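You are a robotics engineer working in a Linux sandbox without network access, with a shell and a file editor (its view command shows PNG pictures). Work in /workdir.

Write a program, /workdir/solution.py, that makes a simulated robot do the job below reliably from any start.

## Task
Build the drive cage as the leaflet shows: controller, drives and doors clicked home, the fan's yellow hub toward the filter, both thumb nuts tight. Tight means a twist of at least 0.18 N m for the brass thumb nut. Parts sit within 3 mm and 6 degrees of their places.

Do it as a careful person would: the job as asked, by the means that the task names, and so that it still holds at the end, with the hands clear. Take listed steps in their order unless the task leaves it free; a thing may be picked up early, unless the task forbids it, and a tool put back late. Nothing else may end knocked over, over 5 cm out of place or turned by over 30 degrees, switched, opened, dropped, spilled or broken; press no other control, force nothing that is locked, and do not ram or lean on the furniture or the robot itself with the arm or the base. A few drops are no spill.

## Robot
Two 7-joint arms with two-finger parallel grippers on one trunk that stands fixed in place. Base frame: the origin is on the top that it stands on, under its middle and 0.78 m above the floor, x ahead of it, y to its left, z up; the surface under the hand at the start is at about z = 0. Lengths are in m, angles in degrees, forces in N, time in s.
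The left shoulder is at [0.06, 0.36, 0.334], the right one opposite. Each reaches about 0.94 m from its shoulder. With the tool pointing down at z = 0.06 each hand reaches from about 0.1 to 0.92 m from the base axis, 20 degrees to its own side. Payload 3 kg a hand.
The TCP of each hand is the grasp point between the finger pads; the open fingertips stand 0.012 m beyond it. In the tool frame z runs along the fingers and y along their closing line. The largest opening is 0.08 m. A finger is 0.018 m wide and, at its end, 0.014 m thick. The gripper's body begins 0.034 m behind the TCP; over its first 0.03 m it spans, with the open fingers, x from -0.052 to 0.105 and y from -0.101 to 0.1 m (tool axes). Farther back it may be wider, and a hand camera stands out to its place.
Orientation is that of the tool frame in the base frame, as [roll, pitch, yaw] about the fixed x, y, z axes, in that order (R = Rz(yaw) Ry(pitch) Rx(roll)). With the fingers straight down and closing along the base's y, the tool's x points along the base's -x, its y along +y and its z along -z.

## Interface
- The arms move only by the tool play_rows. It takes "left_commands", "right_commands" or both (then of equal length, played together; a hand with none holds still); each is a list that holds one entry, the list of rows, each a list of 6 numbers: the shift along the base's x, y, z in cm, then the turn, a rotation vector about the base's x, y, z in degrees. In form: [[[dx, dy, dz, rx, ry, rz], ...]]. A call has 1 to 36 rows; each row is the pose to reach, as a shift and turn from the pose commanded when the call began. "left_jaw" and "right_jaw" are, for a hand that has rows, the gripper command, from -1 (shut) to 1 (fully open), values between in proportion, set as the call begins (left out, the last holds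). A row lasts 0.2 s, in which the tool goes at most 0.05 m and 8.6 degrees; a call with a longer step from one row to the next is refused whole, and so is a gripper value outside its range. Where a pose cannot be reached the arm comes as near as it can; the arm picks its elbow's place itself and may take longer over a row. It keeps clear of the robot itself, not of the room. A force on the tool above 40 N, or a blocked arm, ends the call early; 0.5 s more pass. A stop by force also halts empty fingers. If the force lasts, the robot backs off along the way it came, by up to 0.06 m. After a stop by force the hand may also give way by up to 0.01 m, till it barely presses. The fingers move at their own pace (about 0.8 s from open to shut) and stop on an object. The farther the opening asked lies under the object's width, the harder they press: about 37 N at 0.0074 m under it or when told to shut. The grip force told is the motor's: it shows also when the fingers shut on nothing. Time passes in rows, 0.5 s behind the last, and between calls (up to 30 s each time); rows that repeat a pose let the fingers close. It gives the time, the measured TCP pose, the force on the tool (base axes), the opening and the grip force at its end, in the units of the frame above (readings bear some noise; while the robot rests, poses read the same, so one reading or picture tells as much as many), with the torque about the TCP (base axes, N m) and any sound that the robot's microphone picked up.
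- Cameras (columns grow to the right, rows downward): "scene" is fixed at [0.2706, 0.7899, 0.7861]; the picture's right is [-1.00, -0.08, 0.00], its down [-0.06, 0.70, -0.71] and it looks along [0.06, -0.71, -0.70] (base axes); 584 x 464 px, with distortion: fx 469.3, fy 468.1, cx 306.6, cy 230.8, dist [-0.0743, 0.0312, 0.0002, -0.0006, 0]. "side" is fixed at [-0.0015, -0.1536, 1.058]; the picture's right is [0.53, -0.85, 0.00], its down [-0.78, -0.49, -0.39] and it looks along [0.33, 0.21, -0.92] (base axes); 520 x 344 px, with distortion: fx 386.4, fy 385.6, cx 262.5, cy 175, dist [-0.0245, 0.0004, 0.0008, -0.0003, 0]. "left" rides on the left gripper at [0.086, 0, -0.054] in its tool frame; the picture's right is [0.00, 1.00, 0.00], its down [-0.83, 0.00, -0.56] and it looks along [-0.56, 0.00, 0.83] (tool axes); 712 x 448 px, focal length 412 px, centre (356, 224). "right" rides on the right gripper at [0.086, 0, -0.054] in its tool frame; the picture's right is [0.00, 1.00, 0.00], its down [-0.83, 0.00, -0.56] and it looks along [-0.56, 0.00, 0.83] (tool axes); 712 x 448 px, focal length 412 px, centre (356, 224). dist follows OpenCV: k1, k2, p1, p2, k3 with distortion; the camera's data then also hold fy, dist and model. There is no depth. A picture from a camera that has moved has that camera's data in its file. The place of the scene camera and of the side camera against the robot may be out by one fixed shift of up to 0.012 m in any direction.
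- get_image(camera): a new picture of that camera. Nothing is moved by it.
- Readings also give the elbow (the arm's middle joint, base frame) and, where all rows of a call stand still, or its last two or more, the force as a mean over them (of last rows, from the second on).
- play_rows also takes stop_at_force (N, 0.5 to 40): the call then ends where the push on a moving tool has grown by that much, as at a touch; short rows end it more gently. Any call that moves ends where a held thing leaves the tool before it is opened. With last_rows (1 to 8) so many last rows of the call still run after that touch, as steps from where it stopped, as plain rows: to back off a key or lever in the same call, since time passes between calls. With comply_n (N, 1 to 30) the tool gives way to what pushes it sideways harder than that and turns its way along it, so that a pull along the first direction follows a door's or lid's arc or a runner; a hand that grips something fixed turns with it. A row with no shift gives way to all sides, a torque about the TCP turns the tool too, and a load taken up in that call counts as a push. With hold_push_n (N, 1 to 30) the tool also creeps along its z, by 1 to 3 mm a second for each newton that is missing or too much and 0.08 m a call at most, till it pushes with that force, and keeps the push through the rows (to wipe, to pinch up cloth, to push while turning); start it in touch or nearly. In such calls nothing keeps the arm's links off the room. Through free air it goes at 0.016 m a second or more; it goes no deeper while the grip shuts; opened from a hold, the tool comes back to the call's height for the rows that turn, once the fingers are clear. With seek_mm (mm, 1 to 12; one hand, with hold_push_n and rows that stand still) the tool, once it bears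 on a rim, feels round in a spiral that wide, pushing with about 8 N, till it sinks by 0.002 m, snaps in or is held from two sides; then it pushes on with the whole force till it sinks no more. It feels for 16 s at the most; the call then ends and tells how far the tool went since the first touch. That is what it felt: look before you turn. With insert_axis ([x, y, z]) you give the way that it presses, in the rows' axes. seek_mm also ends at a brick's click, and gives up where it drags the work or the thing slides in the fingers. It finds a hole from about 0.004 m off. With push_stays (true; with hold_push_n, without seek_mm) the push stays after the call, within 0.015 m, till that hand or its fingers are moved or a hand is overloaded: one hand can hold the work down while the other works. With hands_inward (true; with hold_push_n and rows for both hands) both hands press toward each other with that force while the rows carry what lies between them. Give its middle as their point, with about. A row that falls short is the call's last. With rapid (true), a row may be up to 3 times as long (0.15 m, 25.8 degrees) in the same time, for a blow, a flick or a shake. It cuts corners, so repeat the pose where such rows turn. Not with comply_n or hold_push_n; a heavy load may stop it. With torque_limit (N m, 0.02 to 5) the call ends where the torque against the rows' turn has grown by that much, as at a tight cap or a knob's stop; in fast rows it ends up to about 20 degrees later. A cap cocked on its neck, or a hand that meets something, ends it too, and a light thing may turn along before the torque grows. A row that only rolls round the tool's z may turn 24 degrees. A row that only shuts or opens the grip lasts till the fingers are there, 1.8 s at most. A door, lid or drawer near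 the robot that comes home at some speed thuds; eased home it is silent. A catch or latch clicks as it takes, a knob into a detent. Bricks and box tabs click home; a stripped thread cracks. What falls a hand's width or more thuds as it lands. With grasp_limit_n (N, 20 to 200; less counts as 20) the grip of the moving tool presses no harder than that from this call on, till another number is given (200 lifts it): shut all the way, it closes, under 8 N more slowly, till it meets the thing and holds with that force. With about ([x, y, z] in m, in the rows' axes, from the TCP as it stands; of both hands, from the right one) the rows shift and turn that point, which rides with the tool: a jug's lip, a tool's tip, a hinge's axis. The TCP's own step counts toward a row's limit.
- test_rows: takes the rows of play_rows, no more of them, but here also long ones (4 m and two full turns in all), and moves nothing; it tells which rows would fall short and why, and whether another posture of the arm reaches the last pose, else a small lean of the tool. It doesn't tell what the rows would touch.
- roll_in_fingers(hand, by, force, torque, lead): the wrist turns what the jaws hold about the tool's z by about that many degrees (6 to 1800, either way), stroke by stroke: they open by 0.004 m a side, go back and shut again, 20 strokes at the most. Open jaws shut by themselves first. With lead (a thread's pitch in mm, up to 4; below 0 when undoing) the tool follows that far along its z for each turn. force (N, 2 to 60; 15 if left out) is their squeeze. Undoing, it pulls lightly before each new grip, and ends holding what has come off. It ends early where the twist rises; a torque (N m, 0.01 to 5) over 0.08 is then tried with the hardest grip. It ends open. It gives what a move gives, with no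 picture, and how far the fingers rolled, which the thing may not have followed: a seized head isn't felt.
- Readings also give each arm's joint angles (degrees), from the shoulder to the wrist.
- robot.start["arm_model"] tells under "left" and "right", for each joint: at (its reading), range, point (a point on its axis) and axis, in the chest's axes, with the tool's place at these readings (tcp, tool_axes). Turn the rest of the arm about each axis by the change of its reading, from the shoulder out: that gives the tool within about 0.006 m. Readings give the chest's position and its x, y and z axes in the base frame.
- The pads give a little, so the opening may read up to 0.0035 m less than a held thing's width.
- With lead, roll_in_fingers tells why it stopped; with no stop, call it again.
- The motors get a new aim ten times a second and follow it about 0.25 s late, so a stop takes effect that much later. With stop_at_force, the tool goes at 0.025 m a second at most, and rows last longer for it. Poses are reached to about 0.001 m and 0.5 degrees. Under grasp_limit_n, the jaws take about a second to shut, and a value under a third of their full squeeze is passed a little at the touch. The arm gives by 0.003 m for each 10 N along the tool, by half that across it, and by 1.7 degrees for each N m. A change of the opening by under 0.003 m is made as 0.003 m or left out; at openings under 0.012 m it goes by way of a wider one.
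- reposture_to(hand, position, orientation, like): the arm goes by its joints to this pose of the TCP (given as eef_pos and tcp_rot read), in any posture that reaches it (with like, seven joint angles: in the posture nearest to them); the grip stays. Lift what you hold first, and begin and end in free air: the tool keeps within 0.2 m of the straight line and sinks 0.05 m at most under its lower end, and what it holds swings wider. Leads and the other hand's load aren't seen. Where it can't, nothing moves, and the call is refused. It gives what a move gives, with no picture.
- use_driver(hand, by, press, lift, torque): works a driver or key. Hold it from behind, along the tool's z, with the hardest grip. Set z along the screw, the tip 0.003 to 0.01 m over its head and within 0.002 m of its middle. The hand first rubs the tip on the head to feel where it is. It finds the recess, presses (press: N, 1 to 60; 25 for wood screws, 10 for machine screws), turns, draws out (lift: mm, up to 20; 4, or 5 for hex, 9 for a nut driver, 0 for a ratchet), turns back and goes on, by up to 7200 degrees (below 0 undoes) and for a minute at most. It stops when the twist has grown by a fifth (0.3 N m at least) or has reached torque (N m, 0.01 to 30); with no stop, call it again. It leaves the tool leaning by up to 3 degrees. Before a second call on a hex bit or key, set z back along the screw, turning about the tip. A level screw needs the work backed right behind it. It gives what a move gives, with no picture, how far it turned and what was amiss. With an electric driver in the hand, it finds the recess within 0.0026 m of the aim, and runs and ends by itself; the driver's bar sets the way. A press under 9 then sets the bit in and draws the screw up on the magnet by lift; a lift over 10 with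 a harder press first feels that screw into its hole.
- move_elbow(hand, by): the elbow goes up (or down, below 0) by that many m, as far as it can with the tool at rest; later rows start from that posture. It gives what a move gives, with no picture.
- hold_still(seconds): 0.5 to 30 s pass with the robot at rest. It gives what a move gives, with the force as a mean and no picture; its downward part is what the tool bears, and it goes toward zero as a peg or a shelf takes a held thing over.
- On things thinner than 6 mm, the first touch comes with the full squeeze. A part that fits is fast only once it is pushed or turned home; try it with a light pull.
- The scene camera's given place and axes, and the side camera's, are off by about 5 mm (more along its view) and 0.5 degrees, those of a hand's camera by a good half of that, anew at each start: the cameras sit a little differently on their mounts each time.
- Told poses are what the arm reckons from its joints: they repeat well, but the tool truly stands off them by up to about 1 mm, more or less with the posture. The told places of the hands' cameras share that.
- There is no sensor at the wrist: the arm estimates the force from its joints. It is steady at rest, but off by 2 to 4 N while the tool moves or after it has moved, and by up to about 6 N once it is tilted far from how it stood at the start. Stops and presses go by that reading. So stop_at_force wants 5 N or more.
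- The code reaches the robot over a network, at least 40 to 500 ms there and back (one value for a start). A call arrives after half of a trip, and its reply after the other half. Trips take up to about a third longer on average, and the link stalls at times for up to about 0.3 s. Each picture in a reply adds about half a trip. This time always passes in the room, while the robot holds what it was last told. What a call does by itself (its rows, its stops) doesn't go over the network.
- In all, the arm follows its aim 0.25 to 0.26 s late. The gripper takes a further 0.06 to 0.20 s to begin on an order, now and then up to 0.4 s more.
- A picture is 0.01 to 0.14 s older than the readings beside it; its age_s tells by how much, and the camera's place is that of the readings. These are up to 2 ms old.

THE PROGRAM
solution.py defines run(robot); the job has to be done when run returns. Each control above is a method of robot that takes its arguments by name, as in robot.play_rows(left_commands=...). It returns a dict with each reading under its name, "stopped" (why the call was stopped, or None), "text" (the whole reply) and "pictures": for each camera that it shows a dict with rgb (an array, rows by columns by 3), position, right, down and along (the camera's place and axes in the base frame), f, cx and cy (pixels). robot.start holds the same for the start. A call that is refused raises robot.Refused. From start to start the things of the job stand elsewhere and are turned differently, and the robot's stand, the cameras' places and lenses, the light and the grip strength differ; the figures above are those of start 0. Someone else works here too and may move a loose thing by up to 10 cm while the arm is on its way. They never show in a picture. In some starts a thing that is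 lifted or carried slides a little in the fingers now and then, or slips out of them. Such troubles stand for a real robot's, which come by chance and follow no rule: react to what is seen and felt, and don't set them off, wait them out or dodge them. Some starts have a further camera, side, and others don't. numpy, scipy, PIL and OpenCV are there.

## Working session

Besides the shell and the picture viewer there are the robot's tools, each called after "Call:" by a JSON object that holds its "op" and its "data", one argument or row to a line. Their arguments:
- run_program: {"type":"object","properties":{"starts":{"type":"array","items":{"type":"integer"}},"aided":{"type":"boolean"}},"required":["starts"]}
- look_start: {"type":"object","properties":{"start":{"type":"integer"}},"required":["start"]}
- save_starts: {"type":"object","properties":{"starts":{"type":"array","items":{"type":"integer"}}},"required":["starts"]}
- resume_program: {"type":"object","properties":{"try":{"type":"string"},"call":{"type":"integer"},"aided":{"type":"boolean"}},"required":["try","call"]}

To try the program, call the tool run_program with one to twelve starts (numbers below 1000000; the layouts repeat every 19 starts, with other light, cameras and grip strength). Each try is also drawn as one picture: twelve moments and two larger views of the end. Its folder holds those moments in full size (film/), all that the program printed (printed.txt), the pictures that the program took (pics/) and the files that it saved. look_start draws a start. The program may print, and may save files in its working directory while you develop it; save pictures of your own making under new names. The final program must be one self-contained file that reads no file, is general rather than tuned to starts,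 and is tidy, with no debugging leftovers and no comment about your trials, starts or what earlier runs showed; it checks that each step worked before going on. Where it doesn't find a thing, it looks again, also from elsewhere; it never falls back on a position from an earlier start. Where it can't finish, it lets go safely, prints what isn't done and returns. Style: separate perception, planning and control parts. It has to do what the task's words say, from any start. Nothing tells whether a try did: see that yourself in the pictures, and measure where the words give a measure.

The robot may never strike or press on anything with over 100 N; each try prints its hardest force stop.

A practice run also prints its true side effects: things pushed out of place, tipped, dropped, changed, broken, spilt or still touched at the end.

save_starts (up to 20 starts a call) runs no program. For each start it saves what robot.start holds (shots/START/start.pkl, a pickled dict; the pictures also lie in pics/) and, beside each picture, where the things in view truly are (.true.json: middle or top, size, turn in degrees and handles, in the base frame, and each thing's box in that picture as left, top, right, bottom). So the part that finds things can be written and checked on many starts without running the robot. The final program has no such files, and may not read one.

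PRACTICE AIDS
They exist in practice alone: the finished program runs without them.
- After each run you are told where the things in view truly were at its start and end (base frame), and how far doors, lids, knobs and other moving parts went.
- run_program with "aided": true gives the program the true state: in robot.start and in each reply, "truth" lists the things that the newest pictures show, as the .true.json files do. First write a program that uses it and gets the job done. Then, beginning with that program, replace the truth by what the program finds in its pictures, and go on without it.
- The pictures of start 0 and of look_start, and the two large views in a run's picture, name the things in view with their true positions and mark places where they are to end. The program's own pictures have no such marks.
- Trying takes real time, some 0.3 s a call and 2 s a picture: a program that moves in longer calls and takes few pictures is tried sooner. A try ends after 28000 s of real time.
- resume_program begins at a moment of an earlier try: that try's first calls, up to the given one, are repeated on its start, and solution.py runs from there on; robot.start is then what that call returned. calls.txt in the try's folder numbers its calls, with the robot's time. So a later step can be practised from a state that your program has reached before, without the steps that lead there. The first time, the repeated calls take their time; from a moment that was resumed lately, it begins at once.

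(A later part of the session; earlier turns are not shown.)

```bash
cd /workdir && ls && wc -l src/*.py dev/*.py
```

```text
dev
pics
runs
shots
solution.py
src
start0
v
  164 src/a_geometry.py
   72 src/b_shapes.py
  212 src/c_edges.py
  107 src/f_kinematics.py
   98 src/g_clearance.py
   48 dev/ba.py
   43 dev/base.py
    7 dev/build.py
   39 dev/exp.py
   86 dev/lib.py
   16 dev/mont.py
   38 dev/tools.py
    8 dev/truth.py
  938 total
```

```bash
cd /workdir && cat src/a_geometry.py src/b_shapes.py
```

```text
"""Builds the drive cage: controller, drives, fan, filter, doors, lock bar and thumb nuts.

The file has four parts: geometry and the shapes of the parts, perception (the hand cameras and
model fitting), planning (kinematics, clearance, grasps) and control (motions and the job itself).
Lengths are in metres and angles in degrees, except that shapes are written in millimetres.
"""
import itertools

import cv2
import numpy as np
from scipy.spatial import ConvexHull
from scipy.spatial.transform import Rotation

MM = 1e-3
HANDS = ("left", "right")


# ======================================================================================
# Geometry
# ======================================================================================

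def unit(v):
    v = np.asarray(v, float)
    return v / np.maximum(np.linalg.norm(v, axis=-1, keepdims=True), 1e-12)


def shift(x=0.0, y=0.0, z=0.0):
    T = np.eye(4)
    T[:3, 3] = x, y, z
    return T


def turn(axis, degrees):
    """The pose that turns about "x", "y" or "z"."""
    i, j = {"x": (1, 2), "y": (2, 0), "z": (0, 1)}[axis]
    c, s = np.cos(np.radians(degrees)), np.sin(np.radians(degrees))
    T = np.eye(4)
    T[i, i], T[i, j], T[j, i], T[j, j] = c, -s, s, c
    return T


def frame(position, rotation):
    T = np.eye(4)
    T[:3, :3], T[:3, 3] = rotation, position
    return T


def inverse(T):
    return frame(-T[:3, :3].T @ T[:3, 3], T[:3, :3].T)


def carry(T, points):
    return np.asarray(points) @ T[:3, :3].T + T[:3, 3]


def twist(step):
    """The pose for a shift and a rotation vector (radians)."""
    return frame(step[:3], cv2.Rodrigues(np.array(step[3:6], float))[0])


def rotation_vector(R):
    return Rotation.from_matrix(R).as_rotvec()


def gap_between(A, B):
    """How far two poses are apart: metres and degrees."""
    cosine = (np.trace(A[:3, :3].T @ B[:3, :3]) - 1) / 2
    return np.linalg.norm(A[:3, 3] - B[:3, 3]), np.degrees(np.arccos(np.clip(cosine, -1, 1)))


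def blend(A, B, shares):
    """Poses on the straight way from A to B."""
    spin = rotation_vector(B[:3, :3] @ A[:3, :3].T)
    return [frame(A[:3, 3] + s * (B[:3, 3] - A[:3, 3]), cv2.Rodrigues(s * spin)[0] @ A[:3, :3])
            for s in shares]


def heading(T):
    return np.degrees(np.arctan2(T[1, 0], T[0, 0]))


class Solid:
    """A convex body of one colour. `bevel` is the radius of its edges; `plain` edges are not fitted."""

    def __init__(self, corners_mm, colour, bevel=0.0, plain=False):
        self.corners = np.array(corners_mm, float) * MM
        self.colour, self.bevel, self.plain = colour, bevel * MM, plain
        hull = ConvexHull(self.corners)
        planes = np.unique(np.round(hull.equations, 7) + 0.0, axis=0)
        self.normals, self.offsets = planes[:, :3], -planes[:, 3]
        self.centre = (self.corners.min(0) + self.corners.max(0)) / 2
        self.radius = np.linalg.norm(self.corners - self.centre, axis=1).max()
        on = np.abs(self.corners @ self.normals.T - self.offsets) < 1e-6
        self.edges = []
        for a, b in itertools.combinations(range(len(planes)), 2):
            ends = self.corners[on[:, a] & on[:, b]]
            if len(ends) == 2:
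                self.edges.append((ends[0], ends[1], a, b))


def box(xs, ys, zs, colour, **more):
    return Solid(list(itertools.product(xs, ys, zs)), colour, **more)


def prism(outline, axis, span, colour, **more):
    """An outline in the two other axes, drawn out along axis 0, 1 or 2."""
    return Solid([np.insert(np.array(p, float), axis, w) for p in outline for w in span], colour, **more)


def disc(centre, radius, axis, span, colour, sides=16, **more):
    angles = np.arange(sides) * 2 * np.pi / sides
    reach = radius * 2 / (1 + np.cos(np.pi / sides))
    return prism(np.array(centre) + reach * np.c_[np.cos(angles), np.sin(angles)], axis, span, colour, **more)


def pm(half):
    return -half, half


def clipped(a, b, corner):
    """The outline of a rectangle with half sides a and b and cut corners."""
    return [(s * (a - c), t * (b - corner + c)) for s in (-1, 1) for t in (-1, 1) for c in (0, corner)]


class Shape:
    """A rigid thing made of solids, with points along its edges for fitting it to pictures."""

    def __init__(self, solids, spacing=1.5):
        self.solids = solids
        self.corners = np.vstack([s.corners for s in solids])
        self.centre = (self.corners.min(0) + self.corners.max(0)) / 2
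        self.radius = np.linalg.norm(self.corners - self.centre, axis=1).max()
        rows = []
        for index, solid in enumerate(solids):
            for start, end, a, b in ([] if solid.plain else solid.edges):
                length = np.linalg.norm(end - start)
                usable = length - 2 * solid.bevel
                if usable < 0.6 * MM:
                    continue
                count = max(1, int(usable / (spacing * MM)))
                for share in (solid.bevel + usable * (np.arange(count) + 0.5) / count) / length:
                    rows.append(np.r_[start + share * (end - start), (end - start) / length,
                                      solid.normals[a], solid.normals[b], solid.bevel, index, a, b])
        rows = np.array(rows).reshape(-1, 16)
        self.points, self.tangents = rows[:, 0:3], rows[:, 3:6]
        self.side_a, self.side_b = rows[:, 6:9], rows[:, 9:12]
        self.bevels, self.owners, self.faces = rows[:, 12], rows[:, 13].astype(int), rows[:, 14:].astype(int)

    def cast(self, origin, rays):
        """For unit rays from one point: distance, solid (-1 for none) and normal of the first hit."""
        depth, which, normal = np.full(len(rays), np.inf), np.full(len(rays), -1), np.zeros((len(rays), 3))
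        for index, solid in enumerate(self.solids):
            to_centre = solid.centre - origin
            near = np.flatnonzero(to_centre @ to_centre - (rays @ to_centre) ** 2 <= solid.radius ** 2)
            if not len(near):
                continue
            slope = rays[near] @ solid.normals.T
            slope[slope == 0] = 1e-12
            reach = (solid.offsets - solid.normals @ origin) / slope
            entries = np.where(slope < 0, reach, -np.inf)
            face, entry = entries.argmax(1), entries.max(1)
            hit = (entry < np.where(slope > 0, reach, np.inf).min(1)) & (entry > 0) & (entry < depth[near])
            depth[near[hit]], which[near[hit]], normal[near[hit]] = entry[hit], index, solid.normals[face[hit]]
        return depth, which, normal


# --- The shapes. The cage's x runs from the controller to the filter, its y to the studs' side and
# --- its z up from the table. Each part has the cage's axes when it is in place.

COLOURS = {  # as an upward face looks where the table shows as TABLE_GREY
    "black": (42, 41, 42), "slate": (58, 58, 61), "green": (54, 138, 68), "red": (120, 38, 34),
    "yellow": (170, 145, 28), "white": (180, 175, 165), "blue": (42, 85, 154), "orange": (180, 86, 42),
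    "brass": (120, 95, 35), "steel": (111, 116, 128), "silver": (150, 150, 152), "grey": (128, 128, 130),
    "tan": (100, 92, 75), "shade": (19, 24, 21), "finger": (200, 205, 210),
}
TABLE_GREY = 102.0
RIM, POST_TOP, STUD_TOP = 128.0, 135.8, 156.0
STUDS = ((-100.0, 22.0), (100.0, 22.0))
BAYS = (-50.0, -26.0, -2.0, 22.0)
GUIDES = [(-76.0, 2.2, "red")] + [(x, 7.6, "green") for x in BAYS] + [(52.0, 15.6, "yellow"), (80.0, 5.6, "white")]


def cage_shape():
    solids = [box(pm(104), pm(38), (10, 18), "shade", plain=True), box(pm(124), pm(52), (0, 10), "tan", plain=True)]
    for s in (-1, 1):
        solids += [box(pm(106), (38 * s, 40 * s), (10, RIM - 1.7), "steel"),
                   box((104 * s, 106 * s), pm(38), (10, RIM - 1.7), "steel"),
                   prism([(35.4 * s, 122), (35.4 * s, 126), (37.4 * s, RIM), (40.1 * s, RIM), (40.1 * s, 126.5),
                          (38 * s, 122)], 0, pm(94), "black"),
                   box(pm(94), (37.8 * s, 38 * s), (18, 122), "shade", plain=True)]
        for (x, width, colour), t in itertools.product(GUIDES, (-1, 1)):
            inner, outer = x + t * width / 2, x + t * (width / 2 + 3.2)
            solids.append(prism([(inner, 18), (inner, RIM - 2.4), (inner + 2.2 * t, RIM - 0.1), (outer, RIM - 1.1),
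                                 (outer, 18)], 1, (30.8 * s, 35.6 * s), colour))
    for x, y in STUDS:
        solids += [box((x - 6.5, x + 6.5), (y - 9, y + 9), (105, POST_TOP), "steel", bevel=0.8),
                   disc((x, y), 3, 2, (POST_TOP, STUD_TOP), "silver", sides=8, plain=True)]
    return Shape(solids, spacing=2.5)


def fingers_shape(gap):
    """Both fingers in the tool frame at an opening."""
    solids = []
    for s in (-1, 1):
        face = gap / MM / 2
        solids += [box(pm(9.2), (s * (face + 2.5), s * (face + 9.1)), (-3, 8.9), "black"),
                   box(pm(9.2), (s * face, s * (face + 2.5)), (-3, 8.9), "black", plain=True),
                   box(pm(9.2), (s * face, s * (face + 9.1)), (-7, -3), "black", plain=True),
                   box(pm(9.2), (s * (face + 9.1), s * (face + 13.7)), (-7, 8.9), "finger", plain=True),
                   prism([(s * (face + 7), -6.5), (s * (face + 14), -6.5), (s * (face + 26), -24),
                          (s * (face + 26), -36), (s * (face + 16), -36), (s * (face + 16), -22)],
                         0, pm(10.5), "finger", plain=True)]
    return Shape(solids, spacing=1.0)


CAGE = cage_shape()
SHAPES = {
    "controller": Shape([box((-4, -2.4), pm(35), pm(55), "red"),
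                         box((-2.4, 4), pm(19.5), (3, 52.5), "slate", plain=True)]),
    "drive": Shape([box(pm(3.5), pm(35), pm(50), "slate", bevel=1.0),
                    box(pm(3.6), (-30, -14), (-46, 50.05), "green")]),
    "fan": Shape([prism(clipped(35, 35, 1.8), 0, pm(7.5), "slate", bevel=0.3),
                  disc((0, 0), 12.9, 0, (7, 7.55), "yellow")]),
    "filter": Shape([box(pm(2.5), pm(34), (-64, 45.8), "white", bevel=0.5),
                     box(pm(2.5), (-29, -5), (45.8, 64.5), "white", bevel=0.8),
                     box(pm(2.55), pm(29), (-6, 40), "slate", plain=True),
                     box(pm(2.55), pm(29), (-58, -12), "slate", plain=True)]),
    "door": Shape([box(pm(11), pm(40), (-8.7, -0.9), "black", bevel=1.0),
                   box(pm(3.5), pm(34.7), (-14.5, -8.7), "black"),
                   box(pm(4), (-34.3, -2.3), (-0.9, 14.4), "blue", bevel=1.0)]),
    "bar": Shape([prism(clipped(110, 9, 1.2), 2, pm(4), "orange", bevel=0.3)]
                 + [disc((x, 0), 3.4, 2, pm(4.02), "shade", sides=12) for x in pm(100)]),
    "nut": Shape([disc((0, 0), 12.8, 2, (-2.5, 6.5), "brass", sides=20),
                  disc((0, 0), 6, 2, (-6.5, -2.5), "brass", sides=12, plain=True),
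                  disc((0, 0), 3.3, 2, (6, 6.52), "shade", sides=12)]),
}
```

```bash
cd /workdir && cat src/c_edges.py
```

```text
# ======================================================================================
# Perception
# ======================================================================================

class Picture:
    """A hand camera's picture, balanced on the table's grey, with the pose of the tool that took it."""

    def __init__(self, data, hand, tool, gap):
        self.hand, self.tool, self.gap = hand, tool, gap
        self.focal, self.centre = data["f"], np.array([data["cx"], data["cy"]]) - 0.5
        rgb = cv2.GaussianBlur(np.asarray(data["rgb"], np.float32), (0, 0), 0.6)
        self.size = np.array(rgb.shape[1::-1])
        pixels = rgb[::4, ::4].reshape(-1, 3)
        level = pixels.mean(1)
        neutral = pixels[(np.ptp(pixels, axis=1) < 0.3 * level) & (level > 0.6 * np.median(level))]
        self.rgb = rgb * (TABLE_GREY / np.median(neutral if len(neutral) > 200 else pixels, axis=0))
        self.rgb = self.rgb.astype(np.float32)

    def project(self, points):
        """Pixels of points in the camera's frame."""
        return self.focal * points[..., :2] / np.maximum(points[..., 2:], 1e-4) + self.centre

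    def rays(self, pixels):
        flat = (np.asarray(pixels, float) - self.centre) / self.focal
        return unit(np.concatenate([flat, np.ones(flat.shape[:-1] + (1,))], -1))

    def shows(self, pixels, border=0):
        return np.all((pixels >= border) & (pixels <= self.size - 1 - border), axis=-1)


class Sight:
    """A picture with its camera's pose, the way up and the other bodies (shape, pose), all in one frame."""

    def __init__(self, picture, camera, others=(), up=(0.0, 0.0, 1.0)):
        self.picture, self.camera, self.others, self.up = picture, camera, list(others), np.array(up)

    def render(self, bodies, pixels):
        """Distance, body, solid and expected colour at each pixel; what hits no body shows the table."""
        rays = self.picture.rays(pixels) @ self.camera[:3, :3].T
        depth, body, solid = np.full(len(rays), np.inf), np.full(len(rays), -1), np.full(len(rays), -1)
        colour = np.full((len(rays), 3), TABLE_GREY)
        for index, (shape, pose) in enumerate(bodies):
            origin, local = carry(inverse(pose), self.camera[:3, 3]), rays @ pose[:3, :3]
            to_centre = shape.centre - origin
            near = np.flatnonzero(to_centre @ to_centre - np.maximum(local @ to_centre, 0) ** 2 <= shape.radius ** 2)
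            if not len(near):
                continue
            distance, which, normal = shape.cast(origin, local[near])
            hit = distance < depth[near]
            upward = normal[hit] @ (self.up @ pose[:3, :3])
            palette = np.array([COLOURS[s.colour] for s in shape.solids], float)
            colour[near[hit]] = palette[which[hit]] * (0.5 + 0.5 * np.clip(upward, -0.2, 1))[:, None]
            depth[near[hit]], body[near[hit]], solid[near[hit]] = distance[hit], index, which[hit]
        return depth, body, solid, colour


class Outline:
    """The edges of a shape that should show in a sight, each with the step in colour to look for."""

    LEAST_STEP = 26.0

    def __init__(self, shape, pose, sight):
        self.sight = sight
        picture, to_camera = sight.picture, inverse(sight.camera) @ pose
        eye = inverse(to_camera)[:3, 3]
        view = unit(shape.points - eye)
        facing_a, facing_b = (np.sum(side * view, 1) < 0 for side in (shape.side_a, shape.side_b))
        outward = unit(np.cross(shape.tangents, view))
        outward *= np.sign(np.sum(outward * (shape.side_a + shape.side_b), 1))[:, None]
        rounding = shape.bevels[:, None] * (outward - shape.side_a - shape.side_b)
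        contour = facing_a != facing_b
        points = shape.points + np.where(contour[:, None], rounding, 0)
        local = carry(to_camera, points)
        ids = np.flatnonzero((contour | (facing_a & facing_b & (shape.bevels < 0.4 * MM))) & (local[:, 2] > 0.02)
                             & (np.abs(np.sum(view * shape.tangents, 1)) < 0.97)
                             & picture.shows(picture.project(local), 4))
        sharp = carry(to_camera, shape.points[ids])
        pixels = picture.project(sharp)
        along = unit(picture.project(sharp + 1e-4 * shape.tangents[ids] @ to_camera[:3, :3].T) - pixels)
        across = along[:, ::-1] * [1, -1]
        depth, body, solid, colour = (
            a.reshape((4, len(ids)) + a.shape[1:]) for a in sight.render(
                [(shape, pose)] + sight.others, np.vstack([pixels + k * across for k in (-1.6, -0.05, 0.05, 1.6)])))
        distance = np.linalg.norm(sharp, axis=1)
        own = (body == 0) & (solid == shape.owners[ids]) & (np.abs(depth - distance) < 2 * MM)
        hidden = ((body != 0) & (depth < distance - 2 * MM)).any(0)
        step = colour[3] - colour[0]
        strength = np.linalg.norm(step, axis=1)
        keep = (own[1] | own[2]) & ~hidden & (strength > self.LEAST_STEP) & (
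            np.sum((colour[2] - colour[1]) * step, 1) > 0.5 * strength ** 2)
        self.ids, self.points, self.across = ids[keep], points[ids[keep]], across[keep]
        self.direction, self.strength = unit(step[keep]).astype(np.float32), strength[keep]
        edges = shape.owners[self.ids] * 10000 + shape.faces[self.ids] @ [100, 1]
        _, edge, counts = np.unique(edges, return_inverse=True, return_counts=True)
        self.share = 1 / np.maximum(1, counts[edge] / 4)  # points of one edge share its errors
        self.found = self.weight = None

    def pixels(self, pose):
        return self.sight.picture.project(carry(inverse(self.sight.camera) @ pose, self.points))

    def search(self, pose, radius):
        """Finds each edge point in the picture, within `radius` pixels across the edge."""
        pixels = self.pixels(pose)
        self.found, self.weight = pixels, np.zeros(len(pixels))
        if not len(pixels):
            return
        offsets = np.arange(-radius - 1.5, radius + 1.51, 0.5)
        line = pixels[:, None] + offsets[:, None] * self.across[:, None]
        profile = 0
        for k in (-1.5, 0, 1.5):
            at = (line + k * self.across[:, None, ::-1] * [1, -1]).astype(np.float32)
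            profile = profile + cv2.remap(self.sight.picture.rgb, at[..., 0], at[..., 1], cv2.INTER_CUBIC,
                                          borderMode=cv2.BORDER_REPLICATE) / 3
        level = np.einsum("nsc,nc->ns", profile, self.direction)
        slope = level[:, 4:] - level[:, :-4]
        left, middle, right = slope[:, :-2], slope[:, 1:-1], slope[:, 2:]
        places = offsets[3:-3]
        merit = np.minimum(middle / self.strength[:, None], 0.6) * np.exp(-0.5 * (places / radius) ** 2)
        merit[(middle < left) | (middle <= right) | (middle < 7)] = 0
        rows, best = np.arange(len(pixels)), merit.argmax(1)
        a, b, c = left[rows, best], middle[rows, best], right[rows, best]
        offset = places[best] + 0.25 * np.clip((c - a) / np.maximum(2 * b - a - c, 1e-6), -1, 1)
        self.found = pixels + offset[:, None] * self.across
        self.weight = np.where(merit[rows, best] > 0, np.clip(b / 30, 0, 1) ** 2, 0)

    def misses(self, pose):
        return np.sum((self.found - self.pixels(pose)) * self.across, 1)

    def equations(self, pose, scale):
        """Misses in pixels, their robust weights, the points, and how a shift of a point changes its miss."""
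        world, camera = carry(pose, self.points), self.sight.camera
        local = carry(inverse(camera), world)
        depth = np.maximum(local[:, 2:], 1e-3)
        pull = np.c_[self.across, -np.sum(self.across * local[:, :2], 1) / depth[:, 0]] * self.sight.picture.focal / depth
        miss = self.misses(pose)
        weight = self.weight * self.share / (1 + (miss / scale) ** 2) ** 2 / max(0.5, scale / 2) ** 2
        return miss, weight, world, pull @ camera[:3, :3].T

    def matched(self, pose, within=1.2):
        return (self.weight > 0) & (np.abs(self.misses(pose)) < within)


class Fit:
    """A fitted pose, the share of expected edge points that the pictures bear out, and their number."""

    def __init__(self, pose, outlines, information):
        self.pose, self.outlines = pose, outlines
        matched = [o.matched(pose) for o in outlines]
        self.count = int(sum(m.sum() for m in matched))
        self.support = self.count / max(1, sum(len(m) for m in matched))
        self.spread = np.sqrt(np.diag(np.linalg.inv(information)))


def fit_pose(shape, pose, sights, slack, radii=(6, 3, 2), prior=None):
    """Fits a pose to the sights' edges. `slack` is how far it may be from the prior: three shifts in mm
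    and three turns in degrees, along the frame's axes."""
    prior = pose if prior is None else prior
    stiffness = np.diag(1 / np.r_[np.array(slack[:3]) * MM, np.radians(slack[3:])] ** 2)
    information, outlines = stiffness, []
    for radius in radii:
        outlines = [Outline(shape, pose, sight) for sight in sights]
        for outline in outlines:
            outline.search(pose, radius)
        for scale in (radius, radius / 2, radius / 2, radius / 2.5):
            information = stiffness.copy()
            drive = stiffness @ np.r_[prior[:3, 3] - pose[:3, 3], rotation_vector(prior[:3, :3] @ pose[:3, :3].T)]
            for outline in outlines:
                miss, weight, world, pull = outline.equations(pose, scale)
                rows = np.c_[pull, np.cross(world - pose[:3, 3], pull)]
                information += rows.T @ (rows * weight[:, None])
                drive += rows.T @ (miss * weight)
            step = np.linalg.solve(information, drive)
            pose = frame(pose[:3, 3] + step[:3], twist(step)[:3, :3] @ pose[:3, :3])
    return Fit(pose, outlines, information)


def fit_mount(mount, told, pictures, cage=None, radii=(5, 3, 2, 2)):
    """Fits where a camera sits on its hand, from the fingers in its pictures and, if given, the cage.
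    Returns the mount and the cage's pose."""
    stiffness = np.diag(1 / np.r_[[4 * MM] * 3, np.radians([0.3] * 3), [0.1, 0.1, 1.5 * MM],
                                  np.radians([0.2, 0.2, 30])] ** 2)
    level = np.eye(4) if cage is None else shift(*cage[:2, 3]) @ turn("z", heading(cage))
    pose = level if cage is None else cage
    openings = {round(p.gap, 2): p for p in pictures}.values()
    for radius in radii:
        hands = [Outline(fingers_shape(p.gap), np.eye(4), Sight(p, mount, up=(0, 0, -1))) for p in openings]
        views = [] if cage is None else [
            Outline(CAGE, pose, Sight(p, p.tool @ mount, [(fingers_shape(p.gap), p.tool)])) for p in pictures]
        for outline in hands + views:
            outline.search(pose if outline in views else np.eye(4), radius)
        for scale in (radius, radius / 2, radius / 2, radius / 2.5):
            information = stiffness.copy()
            drive = stiffness @ np.concatenate([
                np.r_[a[:3, 3] - b[:3, 3], rotation_vector(a[:3, :3] @ b[:3, :3].T)]
                for a, b in ((told, mount), (level, pose))])
            for outline in hands + views:
                on_cage = outline in views
                tool = outline.sight.picture.tool if on_cage else np.eye(4)
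                outline.sight.camera = tool @ mount
                miss, weight, world, pull = outline.equations(pose if on_cage else np.eye(4), scale)
                lever = np.cross(world - outline.sight.camera[:3, 3], pull)
                rows = np.c_[-pull @ tool[:3, :3], -lever @ tool[:3, :3],
                             on_cage * np.c_[pull, np.cross(world - pose[:3, 3], pull)]]
                weight = weight * (0.02 if on_cage else 1.0)  # the arm's own errors enter the cage's views
                information += rows.T @ (rows * weight[:, None])
                drive += rows.T @ (miss * weight)
            step = np.linalg.solve(information, drive)
            mount, pose = (frame(T[:3, 3] + s[:3], twist(s)[:3, :3] @ T[:3, :3])
                           for T, s in ((mount, step[:6]), (pose, step[6:])))
    return mount, pose
```

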